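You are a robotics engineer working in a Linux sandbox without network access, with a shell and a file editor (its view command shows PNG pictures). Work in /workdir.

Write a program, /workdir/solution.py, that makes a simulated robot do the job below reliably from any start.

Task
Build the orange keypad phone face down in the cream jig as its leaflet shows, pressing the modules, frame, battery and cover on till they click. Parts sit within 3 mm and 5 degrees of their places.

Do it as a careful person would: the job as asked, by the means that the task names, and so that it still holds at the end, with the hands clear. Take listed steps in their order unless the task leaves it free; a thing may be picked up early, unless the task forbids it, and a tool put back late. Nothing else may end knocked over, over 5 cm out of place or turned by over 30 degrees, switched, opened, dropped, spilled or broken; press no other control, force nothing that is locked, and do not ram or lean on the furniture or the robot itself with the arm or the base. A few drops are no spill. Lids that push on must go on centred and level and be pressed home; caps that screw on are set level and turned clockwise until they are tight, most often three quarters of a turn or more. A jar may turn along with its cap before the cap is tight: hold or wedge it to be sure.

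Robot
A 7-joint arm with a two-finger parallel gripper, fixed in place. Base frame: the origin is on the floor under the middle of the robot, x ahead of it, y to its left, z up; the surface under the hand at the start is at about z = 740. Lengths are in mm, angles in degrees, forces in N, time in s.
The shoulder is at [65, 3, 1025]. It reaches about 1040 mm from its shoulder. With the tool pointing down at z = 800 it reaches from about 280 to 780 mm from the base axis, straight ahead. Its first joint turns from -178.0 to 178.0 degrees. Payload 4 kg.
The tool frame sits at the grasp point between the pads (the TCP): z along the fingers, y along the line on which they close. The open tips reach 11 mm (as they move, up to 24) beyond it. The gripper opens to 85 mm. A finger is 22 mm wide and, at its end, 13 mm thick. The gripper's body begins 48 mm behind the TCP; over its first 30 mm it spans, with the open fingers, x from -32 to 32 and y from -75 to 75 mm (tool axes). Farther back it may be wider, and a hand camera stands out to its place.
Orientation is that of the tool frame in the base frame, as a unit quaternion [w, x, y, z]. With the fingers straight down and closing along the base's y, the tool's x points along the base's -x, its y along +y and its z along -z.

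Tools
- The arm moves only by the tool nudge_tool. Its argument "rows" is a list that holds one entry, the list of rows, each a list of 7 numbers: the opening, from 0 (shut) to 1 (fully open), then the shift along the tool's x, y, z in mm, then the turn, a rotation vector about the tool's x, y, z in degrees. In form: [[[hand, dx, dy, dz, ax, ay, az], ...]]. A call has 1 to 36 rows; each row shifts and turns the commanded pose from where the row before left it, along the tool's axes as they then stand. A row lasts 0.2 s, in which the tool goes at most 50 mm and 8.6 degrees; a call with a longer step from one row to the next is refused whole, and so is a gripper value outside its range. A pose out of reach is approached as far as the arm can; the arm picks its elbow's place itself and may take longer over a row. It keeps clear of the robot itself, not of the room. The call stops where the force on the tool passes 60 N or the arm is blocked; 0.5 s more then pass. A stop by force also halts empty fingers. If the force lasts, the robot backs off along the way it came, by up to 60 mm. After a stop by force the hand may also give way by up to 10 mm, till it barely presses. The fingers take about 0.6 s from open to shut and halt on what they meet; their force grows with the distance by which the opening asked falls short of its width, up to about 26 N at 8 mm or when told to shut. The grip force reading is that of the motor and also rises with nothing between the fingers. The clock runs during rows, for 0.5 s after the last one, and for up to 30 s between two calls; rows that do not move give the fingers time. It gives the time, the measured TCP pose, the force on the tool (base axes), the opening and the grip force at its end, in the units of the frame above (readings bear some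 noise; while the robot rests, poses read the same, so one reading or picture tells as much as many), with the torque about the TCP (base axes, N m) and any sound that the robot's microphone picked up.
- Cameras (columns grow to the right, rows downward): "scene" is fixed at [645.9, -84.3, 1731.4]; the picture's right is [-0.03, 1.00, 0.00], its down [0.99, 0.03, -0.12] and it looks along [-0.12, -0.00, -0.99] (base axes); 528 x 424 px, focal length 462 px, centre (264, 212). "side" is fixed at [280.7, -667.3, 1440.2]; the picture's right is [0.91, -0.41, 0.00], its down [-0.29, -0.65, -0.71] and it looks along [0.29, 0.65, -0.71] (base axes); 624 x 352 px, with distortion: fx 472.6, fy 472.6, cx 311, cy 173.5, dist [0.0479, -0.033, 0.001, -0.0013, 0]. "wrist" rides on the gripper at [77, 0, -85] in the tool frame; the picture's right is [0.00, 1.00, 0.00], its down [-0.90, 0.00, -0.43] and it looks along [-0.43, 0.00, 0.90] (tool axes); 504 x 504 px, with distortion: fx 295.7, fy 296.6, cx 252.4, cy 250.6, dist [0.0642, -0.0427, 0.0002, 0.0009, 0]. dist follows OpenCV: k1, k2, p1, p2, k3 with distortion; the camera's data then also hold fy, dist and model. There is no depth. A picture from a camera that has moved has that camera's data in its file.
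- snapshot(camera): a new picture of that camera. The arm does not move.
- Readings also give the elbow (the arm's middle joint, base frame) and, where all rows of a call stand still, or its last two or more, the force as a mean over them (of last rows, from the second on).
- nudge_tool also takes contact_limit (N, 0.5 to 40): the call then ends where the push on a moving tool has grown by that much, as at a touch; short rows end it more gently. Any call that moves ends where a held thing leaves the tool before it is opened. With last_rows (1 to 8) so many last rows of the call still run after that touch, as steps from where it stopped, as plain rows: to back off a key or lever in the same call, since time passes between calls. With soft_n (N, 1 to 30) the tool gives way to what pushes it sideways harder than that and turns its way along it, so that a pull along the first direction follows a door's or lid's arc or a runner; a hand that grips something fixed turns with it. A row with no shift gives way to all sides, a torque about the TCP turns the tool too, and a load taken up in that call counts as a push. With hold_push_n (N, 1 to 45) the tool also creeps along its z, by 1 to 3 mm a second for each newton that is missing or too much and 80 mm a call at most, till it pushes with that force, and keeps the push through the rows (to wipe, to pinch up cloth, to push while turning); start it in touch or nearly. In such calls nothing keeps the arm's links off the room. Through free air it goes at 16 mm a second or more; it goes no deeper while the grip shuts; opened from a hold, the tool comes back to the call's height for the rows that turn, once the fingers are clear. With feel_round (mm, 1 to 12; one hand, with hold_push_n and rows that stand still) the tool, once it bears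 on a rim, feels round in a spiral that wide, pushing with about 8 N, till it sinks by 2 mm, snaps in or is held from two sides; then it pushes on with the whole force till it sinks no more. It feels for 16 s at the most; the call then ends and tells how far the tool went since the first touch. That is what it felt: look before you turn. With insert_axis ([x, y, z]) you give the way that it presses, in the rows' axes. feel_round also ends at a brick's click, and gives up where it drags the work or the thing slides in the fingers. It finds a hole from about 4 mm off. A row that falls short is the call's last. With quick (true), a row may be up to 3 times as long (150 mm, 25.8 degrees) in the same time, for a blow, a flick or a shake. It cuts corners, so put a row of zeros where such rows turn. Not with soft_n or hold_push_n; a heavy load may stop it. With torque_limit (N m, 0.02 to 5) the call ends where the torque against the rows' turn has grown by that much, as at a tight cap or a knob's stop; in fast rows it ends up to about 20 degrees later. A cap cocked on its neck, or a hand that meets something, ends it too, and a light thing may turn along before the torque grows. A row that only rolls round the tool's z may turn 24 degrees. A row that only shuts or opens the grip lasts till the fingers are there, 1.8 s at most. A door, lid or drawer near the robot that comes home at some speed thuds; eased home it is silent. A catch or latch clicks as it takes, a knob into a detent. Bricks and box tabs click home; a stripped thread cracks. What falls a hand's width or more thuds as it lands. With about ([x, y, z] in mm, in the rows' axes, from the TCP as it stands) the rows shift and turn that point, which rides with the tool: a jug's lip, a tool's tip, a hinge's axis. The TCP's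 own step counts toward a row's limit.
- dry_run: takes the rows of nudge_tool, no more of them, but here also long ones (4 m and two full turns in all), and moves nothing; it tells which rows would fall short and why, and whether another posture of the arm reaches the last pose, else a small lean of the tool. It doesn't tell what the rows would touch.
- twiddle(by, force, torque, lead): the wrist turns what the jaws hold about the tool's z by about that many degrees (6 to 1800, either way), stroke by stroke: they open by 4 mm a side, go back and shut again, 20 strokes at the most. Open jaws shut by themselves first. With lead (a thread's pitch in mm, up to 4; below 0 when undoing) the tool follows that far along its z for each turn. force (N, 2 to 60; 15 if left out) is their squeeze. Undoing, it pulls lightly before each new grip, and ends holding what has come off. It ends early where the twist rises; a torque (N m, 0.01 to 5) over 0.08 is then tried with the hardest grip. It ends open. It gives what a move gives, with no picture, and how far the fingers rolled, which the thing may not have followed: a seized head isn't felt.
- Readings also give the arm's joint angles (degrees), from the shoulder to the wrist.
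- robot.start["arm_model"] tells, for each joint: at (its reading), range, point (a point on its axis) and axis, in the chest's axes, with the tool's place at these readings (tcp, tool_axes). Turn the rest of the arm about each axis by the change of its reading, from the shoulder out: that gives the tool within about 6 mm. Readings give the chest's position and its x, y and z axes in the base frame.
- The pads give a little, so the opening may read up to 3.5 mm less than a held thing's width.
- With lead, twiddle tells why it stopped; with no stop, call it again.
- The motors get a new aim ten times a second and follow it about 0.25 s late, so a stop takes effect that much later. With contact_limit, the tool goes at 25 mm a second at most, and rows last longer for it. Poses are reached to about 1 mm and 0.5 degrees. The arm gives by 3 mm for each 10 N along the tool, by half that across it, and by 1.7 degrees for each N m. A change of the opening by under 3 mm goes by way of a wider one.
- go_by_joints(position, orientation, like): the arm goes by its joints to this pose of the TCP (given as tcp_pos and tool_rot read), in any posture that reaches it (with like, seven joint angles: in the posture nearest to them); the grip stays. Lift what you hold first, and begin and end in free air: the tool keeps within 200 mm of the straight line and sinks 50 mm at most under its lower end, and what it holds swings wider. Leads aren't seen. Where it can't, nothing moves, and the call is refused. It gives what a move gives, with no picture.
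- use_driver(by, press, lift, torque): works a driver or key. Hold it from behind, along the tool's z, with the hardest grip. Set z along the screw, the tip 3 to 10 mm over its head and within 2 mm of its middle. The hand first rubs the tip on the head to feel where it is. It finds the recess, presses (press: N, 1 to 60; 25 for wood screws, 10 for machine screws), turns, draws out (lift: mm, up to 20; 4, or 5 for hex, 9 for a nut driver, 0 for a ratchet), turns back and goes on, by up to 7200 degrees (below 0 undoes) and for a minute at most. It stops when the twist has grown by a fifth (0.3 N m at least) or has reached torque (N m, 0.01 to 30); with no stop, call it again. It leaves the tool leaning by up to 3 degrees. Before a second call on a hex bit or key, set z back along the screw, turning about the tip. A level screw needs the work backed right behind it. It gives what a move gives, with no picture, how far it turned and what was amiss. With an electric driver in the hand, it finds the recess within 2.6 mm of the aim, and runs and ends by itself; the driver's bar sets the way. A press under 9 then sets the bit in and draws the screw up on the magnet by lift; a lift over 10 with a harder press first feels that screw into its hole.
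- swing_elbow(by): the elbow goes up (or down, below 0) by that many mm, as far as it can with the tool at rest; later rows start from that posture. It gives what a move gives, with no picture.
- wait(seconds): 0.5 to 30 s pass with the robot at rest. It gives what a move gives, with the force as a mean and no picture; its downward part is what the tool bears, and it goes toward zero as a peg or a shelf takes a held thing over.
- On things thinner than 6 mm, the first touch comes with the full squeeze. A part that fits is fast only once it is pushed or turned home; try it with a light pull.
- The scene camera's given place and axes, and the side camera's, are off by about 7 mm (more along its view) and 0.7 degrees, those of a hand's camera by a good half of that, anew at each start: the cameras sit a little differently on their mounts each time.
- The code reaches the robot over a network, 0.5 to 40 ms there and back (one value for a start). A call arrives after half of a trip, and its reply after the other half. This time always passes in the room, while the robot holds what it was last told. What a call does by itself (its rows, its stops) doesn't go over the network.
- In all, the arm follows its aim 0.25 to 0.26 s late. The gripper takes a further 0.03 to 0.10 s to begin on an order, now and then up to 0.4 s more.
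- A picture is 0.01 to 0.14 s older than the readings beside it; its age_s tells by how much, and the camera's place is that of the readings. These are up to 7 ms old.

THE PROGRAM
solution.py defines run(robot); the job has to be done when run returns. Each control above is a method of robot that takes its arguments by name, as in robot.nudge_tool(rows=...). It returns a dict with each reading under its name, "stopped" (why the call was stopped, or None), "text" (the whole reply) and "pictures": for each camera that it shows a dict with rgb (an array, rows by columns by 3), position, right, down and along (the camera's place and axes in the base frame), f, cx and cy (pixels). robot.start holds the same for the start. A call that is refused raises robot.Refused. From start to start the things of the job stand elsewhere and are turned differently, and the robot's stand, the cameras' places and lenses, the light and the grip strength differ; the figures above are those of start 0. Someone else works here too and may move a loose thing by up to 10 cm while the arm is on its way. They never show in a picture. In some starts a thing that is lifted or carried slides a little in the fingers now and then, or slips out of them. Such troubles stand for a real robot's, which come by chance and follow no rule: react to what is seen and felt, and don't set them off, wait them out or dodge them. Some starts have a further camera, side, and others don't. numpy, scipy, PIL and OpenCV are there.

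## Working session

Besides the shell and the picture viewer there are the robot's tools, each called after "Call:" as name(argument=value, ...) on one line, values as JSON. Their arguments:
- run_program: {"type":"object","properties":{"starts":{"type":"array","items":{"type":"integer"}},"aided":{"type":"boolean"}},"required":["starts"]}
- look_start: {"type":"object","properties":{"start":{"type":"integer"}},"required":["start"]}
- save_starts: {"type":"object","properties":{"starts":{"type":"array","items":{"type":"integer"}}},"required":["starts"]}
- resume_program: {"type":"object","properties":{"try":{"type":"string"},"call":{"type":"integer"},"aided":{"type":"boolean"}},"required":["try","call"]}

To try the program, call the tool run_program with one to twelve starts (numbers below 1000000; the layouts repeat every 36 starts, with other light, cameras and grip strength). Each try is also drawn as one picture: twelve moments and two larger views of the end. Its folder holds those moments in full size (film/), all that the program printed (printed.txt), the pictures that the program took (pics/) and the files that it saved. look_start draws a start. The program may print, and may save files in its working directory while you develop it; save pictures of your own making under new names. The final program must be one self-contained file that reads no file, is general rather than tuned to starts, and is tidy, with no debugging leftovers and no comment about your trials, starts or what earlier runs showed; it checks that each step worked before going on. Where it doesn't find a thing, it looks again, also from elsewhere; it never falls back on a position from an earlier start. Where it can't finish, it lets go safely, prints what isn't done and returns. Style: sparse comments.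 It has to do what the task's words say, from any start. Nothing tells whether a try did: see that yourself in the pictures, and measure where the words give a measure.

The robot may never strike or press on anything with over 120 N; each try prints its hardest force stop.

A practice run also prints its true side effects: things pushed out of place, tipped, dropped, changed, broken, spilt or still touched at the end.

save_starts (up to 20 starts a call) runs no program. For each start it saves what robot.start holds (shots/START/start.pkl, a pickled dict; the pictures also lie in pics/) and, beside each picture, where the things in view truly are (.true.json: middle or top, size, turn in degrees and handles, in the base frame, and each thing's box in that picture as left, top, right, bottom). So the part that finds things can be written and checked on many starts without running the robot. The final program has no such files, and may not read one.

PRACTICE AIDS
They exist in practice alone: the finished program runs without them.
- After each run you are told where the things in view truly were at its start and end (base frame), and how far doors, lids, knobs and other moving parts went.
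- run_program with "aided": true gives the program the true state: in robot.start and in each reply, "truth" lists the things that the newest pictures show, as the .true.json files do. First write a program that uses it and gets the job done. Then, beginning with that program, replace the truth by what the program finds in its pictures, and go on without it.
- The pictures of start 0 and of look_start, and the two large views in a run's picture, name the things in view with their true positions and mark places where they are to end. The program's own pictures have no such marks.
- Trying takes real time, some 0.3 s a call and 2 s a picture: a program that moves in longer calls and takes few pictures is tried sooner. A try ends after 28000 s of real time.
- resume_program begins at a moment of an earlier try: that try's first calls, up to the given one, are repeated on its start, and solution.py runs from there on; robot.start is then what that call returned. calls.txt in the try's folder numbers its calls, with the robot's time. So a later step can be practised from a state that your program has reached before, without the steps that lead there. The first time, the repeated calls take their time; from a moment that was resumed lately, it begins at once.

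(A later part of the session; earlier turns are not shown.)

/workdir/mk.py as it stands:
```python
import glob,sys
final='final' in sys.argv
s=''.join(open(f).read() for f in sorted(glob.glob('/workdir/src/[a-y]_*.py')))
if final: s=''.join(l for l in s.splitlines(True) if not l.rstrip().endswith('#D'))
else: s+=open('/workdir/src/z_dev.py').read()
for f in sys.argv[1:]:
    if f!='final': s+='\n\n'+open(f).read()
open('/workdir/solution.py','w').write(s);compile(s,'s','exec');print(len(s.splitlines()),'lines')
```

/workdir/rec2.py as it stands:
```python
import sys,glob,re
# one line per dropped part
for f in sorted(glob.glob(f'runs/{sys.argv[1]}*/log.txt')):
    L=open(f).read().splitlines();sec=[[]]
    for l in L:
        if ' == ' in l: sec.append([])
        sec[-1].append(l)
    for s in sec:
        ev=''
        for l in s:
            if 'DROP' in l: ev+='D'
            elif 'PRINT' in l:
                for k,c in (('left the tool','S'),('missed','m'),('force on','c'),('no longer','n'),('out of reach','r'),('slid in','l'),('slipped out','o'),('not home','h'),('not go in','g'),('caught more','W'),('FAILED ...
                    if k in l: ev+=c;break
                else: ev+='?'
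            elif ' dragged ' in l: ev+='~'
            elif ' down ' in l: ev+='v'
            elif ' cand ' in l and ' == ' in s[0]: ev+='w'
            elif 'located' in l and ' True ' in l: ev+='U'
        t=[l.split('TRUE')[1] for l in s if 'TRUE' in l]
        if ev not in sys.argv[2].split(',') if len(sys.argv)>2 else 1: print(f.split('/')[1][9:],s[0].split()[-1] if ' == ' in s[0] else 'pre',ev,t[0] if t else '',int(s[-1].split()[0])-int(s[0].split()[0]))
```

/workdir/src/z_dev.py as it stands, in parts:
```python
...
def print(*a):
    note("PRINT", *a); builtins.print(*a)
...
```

```bash
cd /workdir; python rec2.py 044 ''; grep -v "stereo\|sound" runs/044_start195/log.txt | sed -n '/== speaker/,/== buzzer/p' | cut -c1-140 | head -40; echo; grep -v "stereo\|sound" runs/044_start203/log.txt | sed -n '/== board/,/== speaker/p' | cut -c1-190 | head -70
```

```text
193 pre vv  88
193 cover w  71
195 pre vv  89
195 lamp v  69
196 pre v  59
198 pre Sv  82
198 buzzer v  67
198 frame v  82
198 cover lv  100
199 pre v  61
199 speaker wv  82
199 buzzer v  97
199 camera v  85
199 lamp v  88
201 pre v  60
201 lamp v  84
202 pre v  58
203 pre v  58
203 display Sv  107
203 board oSv  151
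 349 p053 == speaker
 349 p053   GHOST speaker (96.49 -24.53 0.00 | 0.0 0.0 8.95)
 355 p055   measured speaker 0 (610.75 -192.11 745.20 | 0.0 0.0 -78.31) 0.26 0.41 0.16 False
 355 p055   measured speaker 1 (613.89 -192.57 740.20 | 0.0 0.0 -81.02) 0.33 0.51 0 True
 355 p055   measured speaker 2 (628.62 -200.69 740.20 | 0.0 0.0 -81.50) 0.48 0.98 0 True
 358 p056   tray moved (-92.33 39.53 0.00 | 0.0 0.0 -9.06) 0.72
 364 p058   measured speaker 0 (669.28 -113.53 752.20 | 0.0 0.0 -81.15) 0.85 0.97 1.0 False
 364 p058   measured speaker 1 (669.25 -113.65 752.20 | 0.0 0.0 -80.92) 0.71 0.8 0 False
 364 p058   measured speaker 2 (671.59 -105.66 740.20 | 0.0 0.0 4.88) 0.34 0.97 0 True
 364 p058   located speaker False (669.28 -113.53 752.20 | 0.0 0.0 -81.15)
 364 p058   grip (0, 0.0, 0.0, 2.2, 23.4, 0.0, 0.0) True cost 2.0 bite 2.2
 367 p059   before (0.10 -0.43 0.00 | 0.0 0.0 0.00) 0.82
 372 p059   shut 23.9 [-0.07 -0.06  0.08] [-0.03 -0.32 -0.05]
 377 p060   hold (-0.19 0.21 -0.00 | 0.0 0.0 -0.00) 0.84 23.6
 398 p060   hover (-0.13 -0.80 3.60 | -0.4 0.0 -0.07)
 399 p060     ! ['heard: snap'] None [641.5  35.  782.5] 23.6
 400 p060   push3 (-0.13 -0.05 0.30 | -0.3 0.0 -0.07) [-0.56 -0.15  3.3 ]
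 401 p060   push6 (-0.13 0.05 0.30 | -0.3 0.0 -0.07) [-1.47  0.    5.42] 0
 409 p061   inspect (0.23 -0.11 0.00 | 0.0 0.0 0.00) 1.0 0.98
 409 p061   base board (-0.24 0.05 0.00 | 0.0 0.0 -0.22) 0.79
 409 p061 == buzzer

 327 p052 == board
 333 p054   measured board 0 (543.69 203.40 751.90 | 0.0 0.0 -92.29) 0.79 0.85 0 False
 333 p054   located board False (543.69 203.40 751.90 | 0.0 0.0 -92.29)
 333 p054   grip (0, 0.0, 0.0, -1.2, 50.6, 0.0, 0.0) True cost 1.3 bite 2.4
 336 p055   before (-0.09 0.04 0.00 | 0.0 0.0 -0.05) 0.77
 339 p055   shut 50.4 [-0.08 -0.1   0.34] [-0.22 -0.05 -0.54]
 341 p055 PRINT the board slipped out
 342 p055     ! ['stopped in row 1: the held thing left the tool; the commanded pose is now the measured one'] stopped in row 1: the held thing left the tool; the commanded pose is now the m
 342 p055 PRINT the arm stopped: stopped in row 1: the held thing left the tool; the commanded pose is now the measured one
 350 p057   measured board 0 (545.29 203.67 751.90 | 0.0 0.0 -92.64) 0.8 0.85 0 False
 350 p057   located board False (545.29 203.67 751.90 | 0.0 0.0 -92.64)
 353 p058   tray moved (-0.18 -0.37 0.00 | 0.0 0.0 -0.13) 0.82
 353 p058   grip (0, 0.0, -20.0, -1.2, 50.6, 4.0, 0.0) False cost 6.4 bite 3.0
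 356 p059   before (-0.13 -0.14 0.00 | 0.0 0.0 -0.01) 0.81
 367 p059   shut 50.7 [-0.03  0.31 -0.24] [-0.15  0.43 -0.3 ]
 370 p059   weigh [ 0.24 -0.09 -0.09]
 374 p059   down (1.10 -0.15 0.33 | 0.3 -0.0 0.02) 50.7
 385 p061   measured board 0 (543.14 202.69 751.90 | 0.0 0.0 -92.46) 0.79 0.85 0 False
 385 p061   located board False (543.14 202.69 751.90 | 0.0 0.0 -92.46)
 385 p061   grip (0, 0.0, 0.0, -1.2, 50.6, 0.0, 0.0) True cost 2.0 bite 2.2
 388 p062   before (0.05 -0.10 0.00 | 0.0 0.0 -0.04) 0.79
 392 p062   shut 49.9 [-0.18 -0.06  0.04] [-0.09 -0.13  0.06]
 397 p063   hold (-0.34 0.03 0.00 | 0.0 -0.0 0.12) 0.76 49.9
 397 p063   hold free (-0.00 0.01 0.01 | -0.0 0.0 -0.00) 0.77
 417 p063   hover (0.09 -0.26 4.50 | 0.1 0.3 -0.12)
 418 p063   push3 (-0.11 0.58 3.00 | 0.2 0.3 -0.12) [-0.5   0.06  2.28]
 419 p063   push6 (-0.15 0.88 2.80 | 0.2 0.5 -0.12) [-0.63  0.24  5.35] 0
 424 p063   hover (0.06 0.46 4.40 | -0.1 -0.5 0.34)
 425 p063   push3 (0.42 1.76 2.90 | -0.1 -0.3 0.34) [-0.22 -0.15  2.45]
 426 p063   push6 (0.34 1.80 2.80 | 0.0 -0.1 0.34) [-0.58  0.01  5.11] 0
 457 p063   hover (0.21 -0.81 5.10 | -0.3 0.0 -0.23)
 459 p063   push3 (-0.49 -1.14 -0.20 | -0.1 0.0 -0.12) [-0.45  0.59  3.19]
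 460 p063   push6 (-0.59 -1.04 -0.20 | -0.1 0.0 -0.12) [-1.25  0.27  5.37] 0
 468 p064   inspect (-0.22 -0.88 0.00 | 0.0 0.0 0.21) 0.81 0.69
 468 p064   base board (-0.22 -0.88 0.00 | 0.0 0.0 0.21) 0.8
 471 p064   press 4 0.1 [-1.28 -0.08  3.87] 0 board
 478 p065   inspect (-0.06 0.23 0.00 | 0.0 0.0 0.02) 0.81 0.69
 478 p065   base board (-0.06 0.23 0.00 | 0.0 0.0 0.03) 0.81
 478 p065 == speaker
```

```bash
cd /workdir; grep " == " runs/044_start201/log.txt | awk '{printf "%s:%s ",$4,$1}'; echo; grep -v "stereo\|sound" runs/044_start198/log.txt | sed -n '/== cover/,$p' | cut -c1-140 | head -40; grep -h -o "swell.*" runs/044*/log.txt | tr '\n' ' '; for d in runs/044_start*; do echo -n "$(grep -o "heard:[^']*" $d/log.txt | sort | uniq -c | tr '\n' ' ') |"; done
```

```text
housing:83 keypad:151 display:225 earpiece:308 board:361 speaker:459 buzzer:518 camera:592 lamp:647 frame:731 battery:792 cover:851 
 739 p102 == cover
 739 p102   GHOST cover (16.70 -61.94 0.00 | 0.0 0.0 4.47)
 745 p104   tray moved (-25.53 123.05 0.00 | 0.0 0.0 4.98) 0.69
 751 p106   measured cover 0 (795.26 172.16 752.00 | 0.0 0.0 -97.02) 0.93 0.76 0 False
 751 p106   located cover False (795.26 172.16 752.00 | 0.0 0.0 -97.02)
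 751 p106   grip (0, 0.0, -38.0, 0.8, 56.0, 0.0, 0.0) True cost 4.1 bite 2.8
 754 p107   before (0.09 0.06 0.00 | 0.0 0.0 -0.13) 0.88
 763 p107   shut 55.9 [ 0.05 -0.1   0.15] [0.14 0.13 0.07]
 768 p108   hold (-0.86 0.45 0.00 | 0.0 0.0 0.36) 0.59 55.9
 768 p108   hold free (0.58 -0.59 -1.95 | -2.2 -0.0 -0.37) 0.9
 768 p108 PRINT the cover has slid in the fingers
 774 p108   down (-0.15 -0.14 1.24 | 0.4 -0.2 -0.21) 55.9
 785 p110   measured cover 0 (647.38 282.18 749.67 | -0.0 -1.4 -97.25) 0.94 0.85 0 False
 785 p110   located cover False (647.38 282.18 749.67 | -0.0 -1.4 -97.25)
 785 p110   grip (0, 0.0, 0.0, 0.8, 56.0, 0.0, 0.0) True cost 0.8 bite 3.0
 788 p111   before (-0.04 0.00 0.00 | 0.0 0.0 0.03) 0.85
 800 p111   shut 55.5 [ 0.03  0.08 -0.02] [ 0.17  0.22 -0.76]
 805 p112   hold (-0.28 -0.33 0.00 | 0.0 -0.0 -0.26) 0.91 55.5
 805 p112   hold free (0.02 -0.12 -0.23 | -0.1 0.0 -0.00) 0.9
 828 p112   hover (-0.09 -0.49 4.87 | 0.1 0.0 -0.14)
 829 p112     ! ['heard: snap'] None [665.8  34.9 787.8] 55.5
 830 p112   push3 (0.20 -0.39 0.47 | 0.1 -0.2 -0.25) [-0.65  0.    2.88]
 831 p112   push6 (0.14 -0.29 0.27 | 0.1 -0.3 -0.25) [-1.2  -0.46  5.47] 0
 839 p113   inspect (0.13 -0.50 0.00 | 0.0 0.0 -0.08) 0.93 0.73
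 839 p113   base cover (0.13 -0.50 0.00 | 0.0 0.0 -0.08) 0.93
 839 p113 PRINT built
swell 0.38 swell 0.02 swell 0.12 swell 0.44 swell 0.84 swell 0.44 swell 0.09 swell 0.2       7 heard: snap  |      7 heard: snap  |      7 heard: snap  |      7 heard: snap  |      7 heard: snap  |      7 heard: snap  |      7 heard: snap  |      7 heard: snap  |
```

```bash
cd /workdir; python - <<'EOF'
import pickle,glob,re,numpy as np,collections
for f in sorted(glob.glob('runs/044_start195/0[56]*.pkl'))[7:14]:
    print(f[-7:],[(t['centre'],t['yaw']) for t in pickle.load(open(f,'rb'))['truth'] or [] if 'speaker' in t['name']])
A=collections.defaultdict(list);n=collections.defaultdict(collections.Counter)
for f in sorted(glob.glob('runs/0[34]*/log.txt')):
    if int(f[5:8])<36: continue
    name=None;k=0
    for l in open(f):
        if ' == ' in l: name=l.split()[-1]
        if ' hold (' in l: k=0
        if ' hover ' in l: h=list(map(float,l.split('(')[1].split('|')[0].split()));k+=1
        if ' push6 ' in l:
            p=list(map(float,l.split('(')[1].split('|')[0].split()));A[name].append((*h[:2],*p));
            if k: n[name][k]+=1
for name in n: print(name,sorted(n[name].items()))
B=np.array(A['board']);ok=B[:,4]<1
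for lo in np.arange(-1.6,1.3,.3):
    s=(B[:,1]>=lo)&(B[:,1]<lo+.3);print(round(lo,1),s.sum(),ok[s].sum())
print(B[ok][:,2:4].mean(0),B[ok][:,2:4].std(0),B[~ok][:,2:5].mean(0))
EOF
grep -v "stereo\|sound" runs/044_start201/log.txt | sed -n '/== cover/,$p' | cut -c1-140 | head -40
```

```text
057.pkl [([669.0, -114.0, 755.0], -82.0)]
058.pkl [([669.0, -114.0, 755.0], -82.0)]
059.pkl [([669.0, -114.0, 755.0], -82.0)]
060.pkl [([642.0, 35.0, 769.0], -101.0)]
061.pkl [([642.0, 35.0, 759.0], -101.0)]
062.pkl [([642.0, 35.0, 759.0], -101.0)]
063.pkl [([642.0, 35.0, 759.0], -101.0)]
housing [(1, 58), (2, 1), (3, 1)]
keypad [(1, 46), (2, 1)]
display [(1, 46)]
board [(1, 57), (2, 6), (3, 3)]
earpiece [(1, 42)]
speaker [(1, 41)]
buzzer [(1, 41), (2, 3), (3, 1)]
camera [(1, 41)]
lamp [(1, 41)]
frame [(1, 52)]
battery [(1, 51)]
cover [(1, 52), (2, 1), (3, 1), (4, 1), (5, 1), (6, 1)]
-1.6 0 0
-1.3 2 2
-1.0 1 1
-0.7 15 13
-0.4 35 33
-0.1 8 7
0.2 3 1
0.5 2 1
0.8 0 0
1.1 0 0
[0.02534483 0.16293103] [0.30847352 0.39924933] [0.0175 0.8175 2.2375]
 851 p094 == cover
 851 p094   GHOST cover (5.65 -62.75 0.00 | 0.0 0.0 -2.19)
 857 p096   measured cover 0 (717.04 75.93 752.15 | -0.1 -2.5 -89.60) 0.91 0.85 0 False
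 857 p096   located cover False (717.04 75.93 752.15 | -0.1 -2.5 -89.60)
 860 p097   tray moved (-7.76 62.81 0.00 | 0.0 0.0 2.35) 0.73
 860 p097   grip (0, 0.0, 0.0, 0.8, 56.0, 0.0, 0.0) True cost 0.3 bite 2.8
 863 p098   before (0.17 -0.44 0.00 | 0.0 0.0 -0.13) 0.9
 892 p098   shut 55.8 [0.  0.  0.1] [ 0.24 -0.35 -0.31]
 897 p099   hold (0.12 -0.01 0.00 | 0.0 -0.0 -0.03) 0.86 55.8
 897 p099   hold free (-0.05 -0.06 -0.40 | 0.4 0.0 -0.06) 0.84
 924 p099   hover (-0.32 -0.54 4.92 | 0.1 0.2 0.12)
 926 p099   push3 (-0.13 0.01 0.92 | -0.0 -0.0 0.12) [-0.16  0.01  2.85]
 927 p099   push6 (0.11 0.21 0.82 | -0.0 -0.1 0.00) [-1.47  0.52  5.17] 1
 939 p099   hover (-0.11 0.45 4.72 | 0.1 0.2 0.12)
 941 p099   push3 (-0.03 0.71 1.02 | -0.0 -0.0 0.12) [-0.81  0.47  3.26]
 942 p099   push6 (0.11 0.91 0.92 | -0.0 -0.1 0.12) [-1.05  0.21  5.21] 1
 949 p099   hover (-0.10 -1.06 4.32 | 0.3 -0.1 0.12)
 951 p099   push3 (0.09 -0.05 0.62 | 0.1 -0.3 0.12) [-0.52  0.05  2.54]
 952 p099   push6 (0.23 0.05 0.52 | 0.1 -0.5 0.00) [-0.91  0.17  5.25] 1
 962 p099   hover (0.62 -0.68 4.72 | -0.2 0.1 -0.34)
 964 p099   push3 (1.00 -0.64 0.62 | -0.1 -0.1 -0.45) [-0.22  0.6   3.22]
 965 p099   push6 (1.15 -0.34 0.52 | -0.1 -0.2 -0.45) [-0.67  0.86  5.31] 1
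 978 p099   hover (-0.65 -0.24 4.92 | 0.1 -0.2 0.00)
 980 p099   push3 (-0.51 0.16 0.82 | 0.1 -0.3 0.00) [ 0.08 -0.27  2.96]
 981 p099   push6 (-0.46 0.26 0.72 | 0.1 -0.5 0.00) [-0.25 -0.3   5.08] 1
1009 p099   hover (0.06 1.15 4.82 | 0.1 -0.2 0.12)
1011 p099   push3 (0.20 1.25 0.62 | 0.1 -0.3 0.00) [-0.63  0.07  3.07]
1012 p099   push6 (0.34 1.35 0.42 | 0.1 -0.5 0.00) [-1.56  0.59  5.53] 1
1020 p100   inspect (0.07 1.26 0.00 | 0.0 0.0 0.19) 0.82 0.64
1020 p100   base cover (0.06 1.26 0.00 | 0.0 0.0 0.19) 0.82
1022 p100     ! ['heard: snap'] None [616.  -65.2 793.2] 0.0
1023 p100   press 4 -0.5 [-0.87  0.51  3.89] 1 cover
1030 p101   inspect (-0.03 -0.40 0.00 | 0.0 0.0 -0.03) 0.9 0.63
1030 p101   base cover (-0.03 -0.40 0.00 | 0.0 0.0 -0.02) 0.9
1030 p101 PRINT built
```

```bash
cd /workdir; python - <<'EOF'
import glob,collections
bad=collections.defaultdict(list);good=collections.defaultdict(list)
for f in sorted(glob.glob('runs/0[234]*/log.txt')):
    if int(f[5:8])<25: continue
    name=None;last=None
    for l in open(f):
        if ' == ' in l: name=l.split()[-1];last=None
        if ' push6 ' in l: last=(float(l.split('(')[1].split('|')[0].split()[2]),l.split()[-1])
        if last and (' hover ' in l or 'not go in' in l): bad[name].append(last[0]);last=None
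        if last and ' inspect ' in l: good[name].append(last);last=None
for n in good: print(n,'retry',sorted(bad[n]),'| unsnapped',sorted(z for z,k in good[n] if k=='1')[-12:],'| max',max(z for z,k in good[n]))
EOF
```

```text
housing retry [0.51, 0.51, 0.59, 0.59, 0.88] | unsnapped [] | max 0.7
keypad retry [4.4] | unsnapped [] | max 3.0
display retry [] | unsnapped [] | max 3.0
earpiece retry [] | unsnapped [] | max 4.3
board retry [0.5, 1.5, 1.6, 1.7, 2.0, 2.6, 2.6, 2.7, 2.8, 2.8, 2.8, 2.8, 2.8, 2.9, 3.0, 3.0] | unsnapped [] | max 0.3
speaker retry [] | unsnapped [-0.0, 0.0, 0.0, 0.0, 0.0, 0.0, 0.0, 0.1, 0.1, 0.1, 0.2, 0.2] | max 0.3
buzzer retry [1.2, 1.2, 1.2, 1.3, 1.6, 1.6, 1.6, 1.6, 1.8, 2.0] | unsnapped [1.2, 1.2, 1.3, 1.3, 1.3, 1.3, 1.3, 1.3, 1.4, 1.4, 1.5, 1.6] | max 1.8
camera retry [] | unsnapped [0.1, 0.1, 0.1, 0.1, 0.1, 0.1, 0.19, 0.2, 0.2, 0.2, 0.4, 0.9] | max 0.9
lamp retry [1.38] | unsnapped [-0.01, 0.0, 0.0, 0.0, 0.01, 0.09, 0.1, 0.11, 0.2, 0.7, 2.02, 5.0] | max 5.0
frame retry [] | unsnapped [-0.03, -0.02, 0.0, 0.06, 0.07, 0.12, 0.19, 0.35, 0.38, 0.43, 0.5, 0.71] | max 0.71
battery retry [] | unsnapped [1.0, 1.1, 1.1, 1.1, 1.1, 1.1, 1.2, 1.2, 1.2, 1.3, 1.3, 1.4] | max 1.61
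cover retry [0.52, 0.52, 0.52, 0.72, 0.82, 0.92] | unsnapped [-0.0, 0.0, -0.0, 0.05, 0.1, 0.12, 0.16, 0.22, 0.33, 0.36, 0.42, 0.82] | max 0.82
```

```bash
cd /workdir; python mk.py final; grep -n "note\|#D\|pickle\|open(\|truth" solution.py; grep -n "#" solution.py; cp solution.py final_v1.py; md5sum solution.py
```

```text
1603 lines
20:# ---------------------------------------------------------------- geometry
65:# ---------------------------------------------------------------- what the things look like
198:# How parts look when they lie upside down, and on their sides.
215:# ---------------------------------------------------------------- wrist pictures
369:# ---------------------------------------------------------------- searching a picture
573:# ---------------------------------------------------------------- the arm
746:# ---------------------------------------------------------------- how each part is handled
750:# Points on a finger, over the way that it closes: across it, outward from the part, and up from its tip.
815:# The two trays, with the places of some of their nests.
822:# What else the fingers can close on, where a part's two edges are out of reach: turn, x, y, width, foot and top.
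828:# The two grips by which a part is turned over: x, y, the fingertips' height and the width.
876:# ---------------------------------------------------------------- finding things
1163:# ---------------------------------------------------------------- building the phone
437c93c14a6af9a536804c26e408ad5d  solution.py
```

Call:
run_program(starts=[204,205,206,207,208,209,210,211,212,213,214,215], aided=false)

```text
start 204: the program ran to its end; ended at 1214 s after 782 calls; force stops 0; side effects: none; picture: runs/045_start204/film.png
truly, at the start (base frame, mm): front housing middle [577.0, 237.0, 757.0], turned -92.0 degrees; rubber keypad middle [576.0, -117.0, 755.0], turned -86.0 degrees; display module middle [577.0, -197.0, 754.0], turned -93.0 degrees; earpiece middle [710.0, -99.0, 754.0], turned -84.0 degrees; main board middle [573.0, 147.0, 754.0], turned -94.0 degrees; round loudspeaker middle [651.0, -115.0, 755.0], turned -89.0 degrees; camera block middle [741.0, -153.0, 756.0], turned -83.0 degrees; torch lamp middle [743.0, -205.0, 756.0], turned -89.0 degrees; buzzer motor middle [760.0, -98.0, 755.0], turned -94.0 degrees; middle frame middle [723.0, 23.0, 753.0], turned 90.0 degrees; block battery middle [662.0, -195.0, 757.0], turned -85.0 degrees; battery cover middle [733.0, 140.0, 754.0], turned -92.0 degrees; module board middle [671.0, -155.0, 746.0], turned -89.0 degrees
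truly, at the end (base frame, mm): front housing middle [615.0, -15.0, 753.0], turned -90.0 degrees; rubber keypad middle [583.0, -15.0, 751.0], turned -90.0 degrees; display module middle [637.0, -15.0, 752.0], turned -90.0 degrees; earpiece middle [669.0, -15.0, 752.0], turned -90.0 degrees; main board middle [615.0, -16.0, 756.0], turned -90.0 degrees; round loudspeaker middle [641.0, -16.0, 759.0], turned -91.0 degrees; camera block middle [665.0, -5.0, 760.0], turned -89.0 degrees; torch lamp middle [665.0, -26.0, 760.0], turned -91.0 degrees; buzzer motor middle [562.0, -15.0, 759.0], turned -90.0 degrees; middle frame middle [615.0, -15.0, 760.0], turned -90.0 degrees; block battery middle [597.0, -16.0, 763.0], turned -90.0 degrees; battery cover middle [615.0, -15.0, 767.0], turned -91.0 degrees; module board middle [671.0, -155.0, 746.0], turned -89.0 degrees; shell board middle [655.0, 189.0, 746.0], turned -92.0 degrees; push button middle [555.0, 355.0, 757.0], turned -90.0 degrees; keypad phone leaflet middle [983.0, -2.0, 873.0], turned -95.0 degrees
the display is not home yet
the grip on the display missed
the arm stopped: stopped in row 15: the held thing left the tool; the commanded pose is now the measured one
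The phone is built.

start 205: the program ran to its end; ended at 1140 s after 734 calls; force stops 0; side effects: none; picture: runs/045_start205/film.png
truly, at the start (base frame, mm): front housing middle [528.0, 276.0, 757.0], turned -92.0 degrees; rubber keypad middle [469.0, -113.0, 755.0], turned -85.0 degrees; display module middle [472.0, -193.0, 754.0], turned -92.0 degrees; earpiece middle [603.0, -93.0, 754.0], turned -83.0 degrees; main board middle [525.0, 186.0, 754.0], turned -94.0 degrees; round loudspeaker middle [544.0, -110.0, 755.0], turned -88.0 degrees; camera block middle [635.0, -147.0, 756.0], turned -82.0 degrees; torch lamp middle [637.0, -199.0, 756.0], turned -88.0 degrees; buzzer motor middle [653.0, -91.0, 755.0], turned -93.0 degrees; middle frame middle [697.0, 77.0, 751.0], turned 98.0 degrees; block battery middle [557.0, -190.0, 757.0], turned -84.0 degrees; battery cover middle [685.0, 180.0, 754.0], turned -92.0 degrees; push button middle [505.0, 405.0, 757.0], turned -90.0 degrees; port bung middle [471.0, 439.0, 757.0], turned -87.0 degrees; charge display middle [539.0, 443.0, 757.0], turned -94.0 degrees; fittings board middle [505.0, 465.0, 746.0], turned -90.0 degrees
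truly, at the end (base frame, mm): front housing middle [565.0, 34.0, 753.0], turned -90.0 degrees; rubber keypad middle [533.0, 34.0, 751.0], turned -90.0 degrees; display module middle [587.0, 35.0, 752.0], turned -90.0 degrees; earpiece middle [619.0, 35.0, 752.0], turned -90.0 degrees; main board middle [565.0, 34.0, 756.0], turned -90.0 degrees; round loudspeaker middle [592.0, 34.0, 759.0], turned -90.0 degrees; camera block middle [615.0, 45.0, 760.0], turned -90.0 degrees; torch lamp middle [615.0, 24.0, 760.0], turned -90.0 degrees; buzzer motor middle [512.0, 34.0, 759.0], turned -90.0 degrees; middle frame middle [565.0, 34.0, 760.0], turned -90.0 degrees; block battery middle [547.0, 34.0, 763.0], turned -90.0 degrees; battery cover middle [565.0, 34.0, 767.0], turned -90.0 degrees; module board middle [566.0, -149.0, 746.0], turned -88.0 degrees; shell board middle [607.0, 228.0, 746.0], turned -92.0 degrees; push button middle [505.0, 405.0, 757.0], turned -90.0 degrees; keypad phone leaflet middle [919.0, 104.0, 873.0], turned -88.0 degrees
The phone is built.

start 206: the program ran to its end; ended at 1230 s after 741 calls; force stops 0; side effects: none; picture: runs/045_start206/film.png
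truly, at the start (base frame, mm): front housing middle [615.0, 255.0, 757.0], turned -90.0 degrees; rubber keypad middle [557.0, -99.0, 755.0], turned -88.0 degrees; display module middle [556.0, -179.0, 754.0], turned -95.0 degrees; earpiece middle [693.0, -86.0, 754.0], turned -86.0 degrees; main board middle [617.0, 164.0, 754.0], turned -93.0 degrees; round loudspeaker middle [632.0, -100.0, 755.0], turned -91.0 degrees; camera block middle [722.0, -141.0, 756.0], turned -85.0 degrees; torch lamp middle [721.0, -193.0, 756.0], turned -91.0 degrees; buzzer motor middle [743.0, -86.0, 755.0], turned -96.0 degrees; middle frame middle [532.0, 116.0, 753.0], turned -83.0 degrees; block battery middle [641.0, -180.0, 757.0], turned -87.0 degrees; battery cover middle [775.0, 165.0, 754.0], turned -90.0 degrees; port bung middle [571.0, 439.0, 757.0], turned -87.0 degrees; push button middle [605.0, 405.0, 757.0], turned -90.0 degrees; fittings board middle [605.0, 465.0, 746.0], turned -90.0 degrees; charge display middle [639.0, 443.0, 757.0], turned -94.0 degrees
truly, at the end (base frame, mm): front housing middle [665.0, 35.0, 753.0], turned -90.0 degrees; rubber keypad middle [633.0, 35.0, 751.0], turned -90.0 degrees; display module middle [687.0, 35.0, 752.0], turned -90.0 degrees; earpiece middle [719.0, 35.0, 752.0], turned -90.0 degrees; main board middle [665.0, 35.0, 756.0], turned -90.0 degrees; round loudspeaker middle [691.0, 35.0, 759.0], turned -90.0 degrees; camera block middle [715.0, 45.0, 760.0], turned -90.0 degrees; torch lamp middle [715.0, 24.0, 760.0], turned -89.0 degrees; buzzer motor middle [612.0, 35.0, 759.0], turned -89.0 degrees; middle frame middle [665.0, 35.0, 760.0], turned -89.0 degrees; block battery middle [647.0, 35.0, 763.0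], turned -90.0 degrees; battery cover middle [665.0, 35.0, 767.0], turned -90.0 degrees; module board middle [652.0, -140.0, 746.0], turned -91.0 degrees; shell board middle [695.0, 210.0, 746.0], turned -90.0 degrees; keypad phone leaflet middle [1009.0, 55.0, 873.0], turned -94.0 degrees; push button middle [605.0, 405.0, 757.0], turned -90.0 degrees
The phone is built.

start 207: the program ran to its end; ended at 1341 s after 827 calls; force stops 0; side effects: none; picture: runs/045_start207/film.png
truly, at the start (base frame, mm): front housing middle [515.0, 188.0, 757.0], turned -85.0 degrees; rubber keypad middle [470.0, -178.0, 755.0], turned -81.0 degrees; display module middle [478.0, -258.0, 754.0], turned -88.0 degrees; earpiece middle [603.0, -150.0, 754.0], turned -79.0 degrees; main board middle [522.0, 98.0, 754.0], turned -87.0 degrees; round loudspeaker middle [545.0, -170.0, 755.0], turned -84.0 degrees; camera block middle [638.0, -201.0, 756.0], turned -78.0 degrees; torch lamp middle [643.0, -253.0, 756.0], turned -84.0 degrees; buzzer motor middle [653.0, -145.0, 755.0], turned -89.0 degrees; middle frame middle [737.0, 218.0, 754.0], turned -172.0 degrees; block battery middle [563.0, -249.0, 757.0], turned -80.0 degrees; battery cover middle [682.0, 112.0, 754.0], turned -85.0 degrees; shell board middle [598.0, 150.0, 746.0], turned -85.0 degrees; module board middle [568.0, -208.0, 746.0], turned -84.0 degrees
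truly, at the end (base frame, mm): front housing middle [565.0, -15.0, 753.0], turned -90.0 degrees; rubber keypad middle [532.0, -16.0, 751.0], turned -90.0 degrees; display module middle [587.0, -15.0, 752.0], turned -91.0 degrees; earpiece middle [618.0, -15.0, 752.0], turned -90.0 degrees; main board middle [565.0, -15.0, 756.0], turned -90.0 degrees; round loudspeaker middle [591.0, -15.0, 759.0], turned -91.0 degrees; camera block middle [615.0, -4.0, 760.0], turned -89.0 degrees; torch lamp middle [615.0, -25.0, 760.0], turned -91.0 degrees; buzzer motor middle [512.0, -16.0, 759.0], turned -89.0 degrees; middle frame middle [565.0, -15.0, 760.0], turned -90.0 degrees; block battery middle [547.0, -16.0, 763.0], turned -90.0 degrees; battery cover middle [565.0, -15.0, 767.0], turned -91.0 degrees; shell board middle [598.0, 150.0, 746.0], turned -85.0 degrees; module board middle [568.0, -208.0, 746.0], turned -84.0 degrees; push button middle [505.0, 355.0, 757.0], turned -90.0 degrees; keypad phone leaflet middle [938.0, -33.0, 873.0], turned -89.0 degrees
the grip on the frame missed
the grip on the frame missed
the arm stopped: stopped in row 3: the force on the tool changed by as much as was asked; the commanded pose now lies on the row's line, as far along as the tool got
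the arm stopped: stopped in row 4: the held thing left the tool; the commanded pose is now the measured one
the grip on the cover missed
The phone is built.

start 208: the program ran to its end; ended at 1129 s after 721 calls; force stops 0; side effects: none; picture: runs/045_start208/film.png
truly, at the start (base frame, mm): front housing middle [596.0, 207.0, 757.0], turned -84.0 degrees; rubber keypad middle [560.0, -171.0, 755.0], turned -83.0 degrees; display module middle [565.0, -251.0, 754.0], turned -90.0 degrees; earpiece middle [694.0, -148.0, 754.0], turned -81.0 degrees; main board middle [606.0, 118.0, 754.0], turned -86.0 degrees; round loudspeaker middle [635.0, -166.0, 755.0], turned -86.0 degrees; camera block middle [727.0, -201.0, 756.0], turned -80.0 degrees; torch lamp middle [730.0, -253.0, 756.0], turned -86.0 degrees; buzzer motor middle [743.0, -145.0, 755.0], turned -91.0 degrees; middle frame middle [813.0, -47.0, 747.0], turned -170.0 degrees; block battery middle [650.0, -246.0, 757.0], turned -82.0 degrees; battery cover middle [765.0, 134.0, 754.0], turned -84.0 degrees
truly, at the end (base frame, mm): front housing middle [665.0, -15.0, 753.0], turned -90.0 degrees; rubber keypad middle [634.0, -16.0, 751.0], turned -90.0 degrees; display module middle [687.0, -15.0, 752.0], turned -90.0 degrees; earpiece middle [719.0, -15.0, 752.0], turned -89.0 degrees; main board middle [665.0, -15.0, 756.0], turned -90.0 degrees; round loudspeaker middle [692.0, -15.0, 759.0], turned -90.0 degrees; camera block middle [715.0, -4.0, 760.0], turned -89.0 degrees; torch lamp middle [715.0, -25.0, 760.0], turned -90.0 degrees; buzzer motor middle [612.0, -15.0, 759.0], turned -89.0 degrees; middle frame middle [665.0, -15.0, 760.0], turned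 -89.0 degrees; block battery middle [647.0, -16.0, 763.0], turned -89.0 degrees; battery cover middle [665.0, -15.0, 767.0], turned -90.0 degrees; module board middle [657.0, -205.0, 746.0], turned -86.0 degrees; shell board middle [680.0, 171.0, 746.0], turned -84.0 degrees; keypad phone leaflet middle [995.0, 0.0, 873.0], turned -85.0 degrees; push button middle [605.0, 355.0, 757.0], turned -90.0 degrees
The phone is built.

start 209: the program ran to its end; ended at 1103 s after 701 calls; force stops 0; side effects: none; picture: runs/045_start209/film.png
truly, at the start (base frame, mm): front housing middle [551.0, 304.0, 757.0], turned -86.0 degrees; rubber keypad middle [571.0, -30.0, 755.0], turned -90.0 degrees; display module middle [566.0, -110.0, 754.0], turned -97.0 degrees; earpiece middle [706.0, -22.0, 754.0], turned -88.0 degrees; main board middle [557.0, 214.0, 754.0], turned -88.0 degrees; round loudspeaker middle [646.0, -34.0, 755.0], turned -93.0 degrees; camera block middle [733.0, -79.0, 756.0], turned -87.0 degrees; torch lamp middle [730.0, -131.0, 756.0], turned -93.0 degrees; buzzer motor middle [756.0, -25.0, 755.0], turned -98.0 degrees; middle frame middle [705.0, 343.0, 756.0], turned -98.0 degrees; block battery middle [651.0, -114.0, 757.0], turned -89.0 degrees; battery cover middle [716.0, 225.0, 754.0], turned -86.0 degrees; module board middle [663.0, -75.0, 746.0], turned -93.0 degrees
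truly, at the end (base frame, mm): front housing middle [615.0, 85.0, 753.0], turned -90.0 degrees; rubber keypad middle [584.0, 85.0, 751.0], turned -90.0 degrees; display module middle [637.0, 85.0, 752.0], turned -90.0 degrees; earpiece middle [669.0, 84.0, 752.0], turned -90.0 degrees; main board middle [616.0, 84.0, 756.0], turned -90.0 degrees; round loudspeaker middle [642.0, 84.0, 759.0], turned -92.0 degrees; camera block middle [666.0, 95.0, 760.0], turned -90.0 degrees; torch lamp middle [666.0, 74.0, 760.0], turned -91.0 degrees; buzzer motor middle [563.0, 85.0, 759.0], turned -91.0 degrees; middle frame middle [615.0, 85.0, 760.0], turned -90.0 degrees; block battery middle [597.0, 85.0, 763.0], turned -90.0 degrees; battery cover middle [615.0, 85.0, 767.0], turned -90.0 degrees; module board middle [663.0, -75.0, 746.0], turned -93.0 degrees; shell board middle [633.0, 264.0, 746.0], turned -86.0 degrees; keypad phone leaflet middle [947.0, 16.0, 873.0], turned -86.0 degrees; push button middle [555.0, 455.0, 757.0], turned -90.0 degrees
The phone is built.

start 210: the program ran to its end; ended at 1205 s after 754 calls; force stops 0; side effects: none; picture: runs/045_start210/film.png
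truly, at the start (base frame, mm): front housing middle [551.0, 158.0, 757.0], turned -90.0 degrees; rubber keypad middle [468.0, -189.0, 755.0], turned -82.0 degrees; display module middle [476.0, -268.0, 754.0], turned -89.0 degrees; earpiece middle [602.0, -162.0, 754.0], turned -80.0 degrees; main board middle [551.0, 68.0, 754.0], turned -92.0 degrees; round loudspeaker middle [543.0, -182.0, 755.0], turned -85.0 degrees; camera block middle [636.0, -214.0, 756.0], turned -79.0 degrees; torch lamp middle [641.0, -265.0, 756.0], turned -85.0 degrees; buzzer motor middle [651.0, -157.0, 755.0], turned -90.0 degrees; middle frame middle [532.0, -70.0, 757.0], turned -83.0 degrees; block battery middle [560.0, -261.0, 757.0], turned -81.0 degrees; battery cover middle [711.0, 68.0, 754.0], turned -90.0 degrees; port bung middle [471.0, 339.0, 757.0], turned -87.0 degrees; push button middle [505.0, 305.0, 757.0], turned -90.0 degrees; charge display middle [539.0, 343.0, 757.0], turned -94.0 degrees; fittings board middle [505.0, 365.0, 746.0], turned -90.0 degrees
truly, at the end (base frame, mm): front housing middle [565.0, -65.0, 753.0], turned -90.0 degrees; rubber keypad middle [533.0, -65.0, 751.0], turned -90.0 degrees; display module middle [587.0, -65.0, 752.0], turned -90.0 degrees; earpiece middle [619.0, -65.0, 752.0], turned -91.0 degrees; main board middle [565.0, -65.0, 756.0], turned -90.0 degrees; round loudspeaker middle [591.0, -65.0, 759.0], turned -90.0 degrees; camera block middle [615.0, -54.0, 760.0], turned -89.0 degrees; torch lamp middle [615.0, -75.0, 760.0], turned -90.0 degrees; buzzer motor middle [512.0, -65.0, 759.0], turned -89.0 degrees; middle frame middle [565.0, -65.0, 760.0], turned -90.0 degrees; block battery middle [547.0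, -65.0, 763.0], turned -90.0 degrees; battery cover middle [565.0, -65.0, 767.0], turned -90.0 degrees; module board middle [567.0, -220.0, 746.0], turned -85.0 degrees; shell board middle [631.0, 113.0, 746.0], turned -90.0 degrees; push button middle [505.0, 305.0, 757.0], turned -90.0 degrees; power bank sleeve middle [685.0, 295.0, 781.0], turned -87.0 degrees
the arm stopped: stopped in row 13: the held thing left the tool; the commanded pose is now the measured one
The phone is built.

start 211: the program ran to its end; ended at 1015 s after 630 calls; force stops 0; side effects: none; picture: runs/045_start211/film.png
truly, at the start (base frame, mm): front housing middle [513.0, 332.0, 757.0], turned -93.0 degrees; rubber keypad middle [474.0, -69.0, 755.0], turned -90.0 degrees; display module middle [470.0, -149.0, 754.0], turned -97.0 degrees; earpiece middle [609.0, -60.0, 754.0], turned -88.0 degrees; main board middle [509.0, 242.0, 754.0], turned -95.0 degrees; round loudspeaker middle [549.0, -73.0, 755.0], turned -93.0 degrees; camera block middle [637.0, -117.0, 756.0], turned -87.0 degrees; torch lamp middle [635.0, -168.0, 756.0], turned -93.0 degrees; buzzer motor middle [659.0, -62.0, 755.0], turned -98.0 degrees; middle frame middle [619.0, 71.0, 756.0], turned 170.0 degrees; block battery middle [555.0, -153.0, 757.0], turned -89.0 degrees; battery cover middle [669.0, 235.0, 754.0], turned -93.0 degrees; module board middle [567.0, -113.0, 746.0], turned -93.0 degrees; shell board middle [591.0, 283.0, 746.0], turned -93.0 degrees
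truly, at the end (base frame, mm): front housing middle [565.0, 85.0, 753.0], turned -90.0 degrees; rubber keypad middle [533.0, 85.0, 751.0], turned -90.0 degrees; display module middle [587.0, 85.0, 752.0], turned -90.0 degrees; earpiece middle [619.0, 84.0, 752.0], turned -89.0 degrees; main board middle [565.0, 84.0, 756.0], turned -90.0 degrees; round loudspeaker middle [591.0, 84.0, 759.0], turned -92.0 degrees; camera block middle [615.0, 95.0, 760.0], turned -90.0 degrees; torch lamp middle [615.0, 74.0, 760.0], turned -91.0 degrees; buzzer motor middle [512.0, 85.0, 759.0], turned -88.0 degrees; middle frame middle [565.0, 85.0, 760.0], turned -90.0 degrees; block battery middle [547.0, 85.0, 763.0], turned -91.0 degrees; battery cover middle [565.0, 85.0, 767.0], turned -91.0 degrees; module board middle [567.0, -113.0, 746.0], turned -93.0 degrees; shell board middle [591.0, 283.0, 746.0], turned -93.0 degrees; push button middle [505.0, 455.0, 757.0], turned -90.0 degrees; keypad phone leaflet middle [919.0, 34.0, 873.0], turned -101.0 degrees
The phone is built.

start 212: the program ran to its end; ended at 1219 s after 759 calls; force stops 0; side effects: none; picture: runs/045_start212/film.png
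truly, at the start (base frame, mm): front housing middle [589.0, 156.0, 757.0], turned -96.0 degrees; rubber keypad middle [559.0, -207.0, 755.0], turned -69.0 degrees; display module middle [583.0, -283.0, 754.0], turned -76.0 degrees; earpiece middle [682.0, -152.0, 754.0], turned -67.0 degrees; main board middle [580.0, 66.0, 754.0], turned -98.0 degrees; round loudspeaker middle [630.0, -184.0, 755.0], turned -72.0 degrees; camera block middle [728.0, -195.0, 756.0], turned -66.0 degrees; torch lamp middle [744.0, -244.0, 756.0], turned -72.0 degrees; buzzer motor middle [730.0, -136.0, 755.0], turned -77.0 degrees; middle frame middle [537.0, -5.0, 759.0], turned -135.0 degrees; block battery middle [664.0, -257.0, 757.0], turned -68.0 degrees; battery cover middle [739.0, 51.0, 754.0], turned -96.0 degrees; port bung middle [521.0, 339.0, 757.0], turned -87.0 degrees; push button middle [555.0, 305.0, 757.0], turned -90.0 degrees; charge display middle [589.0, 343.0, 757.0], turned -94.0 degrees; circuit board middle [555.0, 407.0, 758.0], turned -88.0 degrees
truly, at the end (base frame, mm): front housing middle [615.0, -66.0, 753.0], turned -90.0 degrees; rubber keypad middle [583.0, -66.0, 751.0], turned -90.0 degrees; display module middle [637.0, -66.0, 752.0], turned -90.0 degrees; earpiece middle [669.0, -66.0, 752.0], turned -90.0 degrees; main board middle [615.0, -66.0, 756.0], turned -90.0 degrees; round loudspeaker middle [641.0, -66.0, 759.0], turned -91.0 degrees; camera block middle [665.0, -55.0, 760.0], turned -89.0 degrees; torch lamp middle [665.0, -76.0, 760.0], turned -90.0 degrees; buzzer motor middle [562.0, -66.0, 759.0], turned -88.0 degrees; middle frame middle [615.0, -66.0, 760.0], turned -90.0 degrees; block battery middle [597.0,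 -66.0, 763.0], turned -90.0 degrees; battery cover middle [615.0, -66.0, 767.0], turned -90.0 degrees; module board middle [661.0, -216.0, 746.0], turned -72.0 degrees; shell board middle [664.0, 103.0, 746.0], turned -96.0 degrees; push button middle [555.0, 305.0, 757.0], turned -90.0 degrees; keypad phone leaflet middle [973.0, -52.0, 873.0], turned -89.0 degrees
the buzzer is not home yet
The phone is built.

start 213: the program ran to its end; ended at 1089 s after 694 calls; force stops 0; side effects: none; picture: runs/045_start213/film.png
truly, at the start (base frame, mm): front housing middle [522.0, 258.0, 757.0], turned -81.0 degrees; rubber keypad middle [466.0, -120.0, 755.0], turned -74.0 degrees; display module middle [484.0, -198.0, 754.0], turned -81.0 degrees; earpiece middle [594.0, -74.0, 754.0], turned -72.0 degrees; main board middle [537.0, 169.0, 754.0], turned -83.0 degrees; round loudspeaker middle [539.0, -102.0, 755.0], turned -77.0 degrees; camera block middle [636.0, -121.0, 756.0], turned -71.0 degrees; torch lamp middle [647.0, -171.0, 756.0], turned -77.0 degrees; buzzer motor middle [642.0, -63.0, 755.0], turned -82.0 degrees; middle frame middle [551.0, 63.0, 756.0], turned -88.0 degrees; block battery middle [567.0, -178.0, 757.0], turned -73.0 degrees; battery cover middle [695.0, 195.0, 754.0], turned -81.0 degrees; module board middle [567.0, -137.0, 746.0], turned -77.0 degrees
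truly, at the end (base frame, mm): front housing middle [565.0, 34.0, 753.0], turned -90.0 degrees; rubber keypad middle [533.0, 35.0, 751.0], turned -90.0 degrees; display module middle [587.0, 34.0, 752.0], turned -90.0 degrees; earpiece middle [619.0, 34.0, 752.0], turned -90.0 degrees; main board middle [565.0, 34.0, 756.0], turned -90.0 degrees; round loudspeaker middle [592.0, 34.0, 759.0], turned -91.0 degrees; camera block middle [615.0, 45.0, 760.0], turned -90.0 degrees; torch lamp middle [615.0, 24.0, 760.0], turned -90.0 degrees; buzzer motor middle [512.0, 34.0, 759.0], turned -90.0 degrees; middle frame middle [565.0, 34.0, 760.0], turned -90.0 degrees; block battery middle [547.0, 34.0, 763.0], turned -90.0 degrees; battery cover middle [565.0, 34.0, 767.0], turned -90.0 degrees; module board middle [567.0, -137.0, 746.0], turned -77.0 degrees; shell board middle [609.0, 227.0, 746.0], turned -81.0 degrees; push button middle [505.0, 405.0, 757.0], turned -90.0 degrees; power bank sleeve middle [685.0, 395.0, 781.0], turned -87.0 degrees
The phone is built.

start 214: the program ran to its end; ended at 1250 s after 821 calls; force stops 0; side effects: none; picture: runs/045_start214/film.png
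truly, at the start (base frame, mm): front housing middle [503.0, 206.0, 757.0], turned -85.0 degrees; rubber keypad middle [481.0, -162.0, 755.0], turned -80.0 degrees; display module middle [491.0, -242.0, 754.0], turned -87.0 degrees; earpiece middle [613.0, -131.0, 754.0], turned -78.0 degrees; main board middle [512.0, 116.0, 754.0], turned -87.0 degrees; round loudspeaker middle [555.0, -153.0, 755.0], turned -83.0 degrees; camera block middle [650.0, -182.0, 756.0], turned -77.0 degrees; torch lamp middle [656.0, -234.0, 756.0], turned -83.0 degrees; buzzer motor middle [663.0, -125.0, 755.0], turned -88.0 degrees; middle frame middle [462.0, -9.0, 754.0], turned 118.0 degrees; block battery middle [575.0, -231.0, 757.0], turned -79.0 degrees; battery cover middle [671.0, 131.0, 754.0], turned -85.0 degrees; module board middle [580.0, -191.0, 746.0], turned -83.0 degrees
truly, at the end (base frame, mm): front housing middle [565.0, -15.0, 753.0], turned -90.0 degrees; rubber keypad middle [533.0, -15.0, 751.0], turned -90.0 degrees; display module middle [587.0, -15.0, 752.0], turned -90.0 degrees; earpiece middle [619.0, -15.0, 752.0], turned -90.0 degrees; main board middle [565.0, -15.0, 756.0], turned -90.0 degrees; round loudspeaker middle [592.0, -15.0, 759.0], turned -91.0 degrees; camera block middle [615.0, -4.0, 760.0], turned -90.0 degrees; torch lamp middle [615.0, -25.0, 760.0], turned -90.0 degrees; buzzer motor middle [512.0, -15.0, 759.0], turned -90.0 degrees; middle frame middle [565.0, -15.0, 760.0], turned -89.0 degrees; block battery middle [547.0, -15.0, 763.0], turned -90.0 degrees; battery cover middle [565.0, -15.0, 767.0], turned -90.0 degrees; module board middle [580.0, -191.0, 746.0], turned -83.0 degrees; shell board middle [587.0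, 168.0, 746.0], turned -85.0 degrees; power bank sleeve middle [685.0, 345.0, 781.0], turned -87.0 degrees; port bung middle [471.0, 389.0, 757.0], turned -87.0 degrees
The phone is built.

start 215: the program ran to its end; ended at 1122 s after 732 calls; force stops 0; side effects: none; picture: runs/045_start215/film.png
truly, at the start (base frame, mm): front housing middle [541.0, 234.0, 757.0], turned -89.0 degrees; rubber keypad middle [485.0, -161.0, 755.0], turned -92.0 degrees; display module middle [479.0, -240.0, 754.0], turned -99.0 degrees; earpiece middle [621.0, -157.0, 754.0], turned -90.0 degrees; main board middle [542.0, 144.0, 754.0], turned -91.0 degrees; round loudspeaker middle [560.0, -167.0, 755.0], turned -95.0 degrees; camera block middle [646.0, -214.0, 756.0], turned -89.0 degrees; torch lamp middle [642.0, -266.0, 756.0], turned -95.0 degrees; buzzer motor middle [671.0, -161.0, 755.0], turned -100.0 degrees; middle frame middle [633.0, -45.0, 754.0], turned 177.0 degrees; block battery middle [563.0, -247.0, 757.0], turned -91.0 degrees; battery cover middle [702.0, 146.0, 754.0], turned -89.0 degrees; module board middle [577.0, -208.0, 746.0], turned -95.0 degrees
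truly, at the end (base frame, mm): front housing middle [565.0, -15.0, 753.0], turned -90.0 degrees; rubber keypad middle [533.0, -16.0, 751.0], turned -90.0 degrees; display module middle [587.0, -15.0, 752.0], turned -90.0 degrees; main board middle [565.0, -16.0, 756.0], turned -90.0 degrees; round loudspeaker middle [592.0, -16.0, 759.0], turned -91.0 degrees; camera block middle [615.0, -5.0, 760.0], turned -89.0 degrees; torch lamp middle [615.0, -26.0, 760.0], turned -90.0 degrees; buzzer motor middle [512.0, -16.0, 759.0], turned -87.0 degrees; middle frame middle [565.0, -15.0, 760.0], turned -90.0 degrees; block battery middle [547.0, -16.0, 763.0], turned -90.0 degrees; battery cover middle [565.0, -15.0, 767.0], turned -90.0 degrees; module board middle [577.0, -208.0, 746.0], turned -95.0 degrees; shell board middle [621.0, 190.0, 746.0], turned -89.0 degrees; power bank sleeve middle [685.0, 345.0, 781.0], turned -87.0 degrees; keypad phone leaflet middle [936.0, 46.0, 873.0], turned -102.0 degrees; port bung middle [471.0, 389.0, 757.0], turned -87.0 degrees
The phone is built.
```

```bash
cd /workdir && md5sum solution.py final_v1.py && wc -l solution.py && ls runs | tail -15 && ls runs/045_start215
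```

```text
437c93c14a6af9a536804c26e408ad5d  solution.py
437c93c14a6af9a536804c26e408ad5d  final_v1.py
1603 solution.py
044_start201
044_start202
044_start203
045_start204
045_start205
045_start206
045_start207
045_start208
045_start209
045_start210
045_start211
045_start212
045_start213
045_start214
045_start215
calls.txt
film
film.png
pics
printed.txt
solution.py
```

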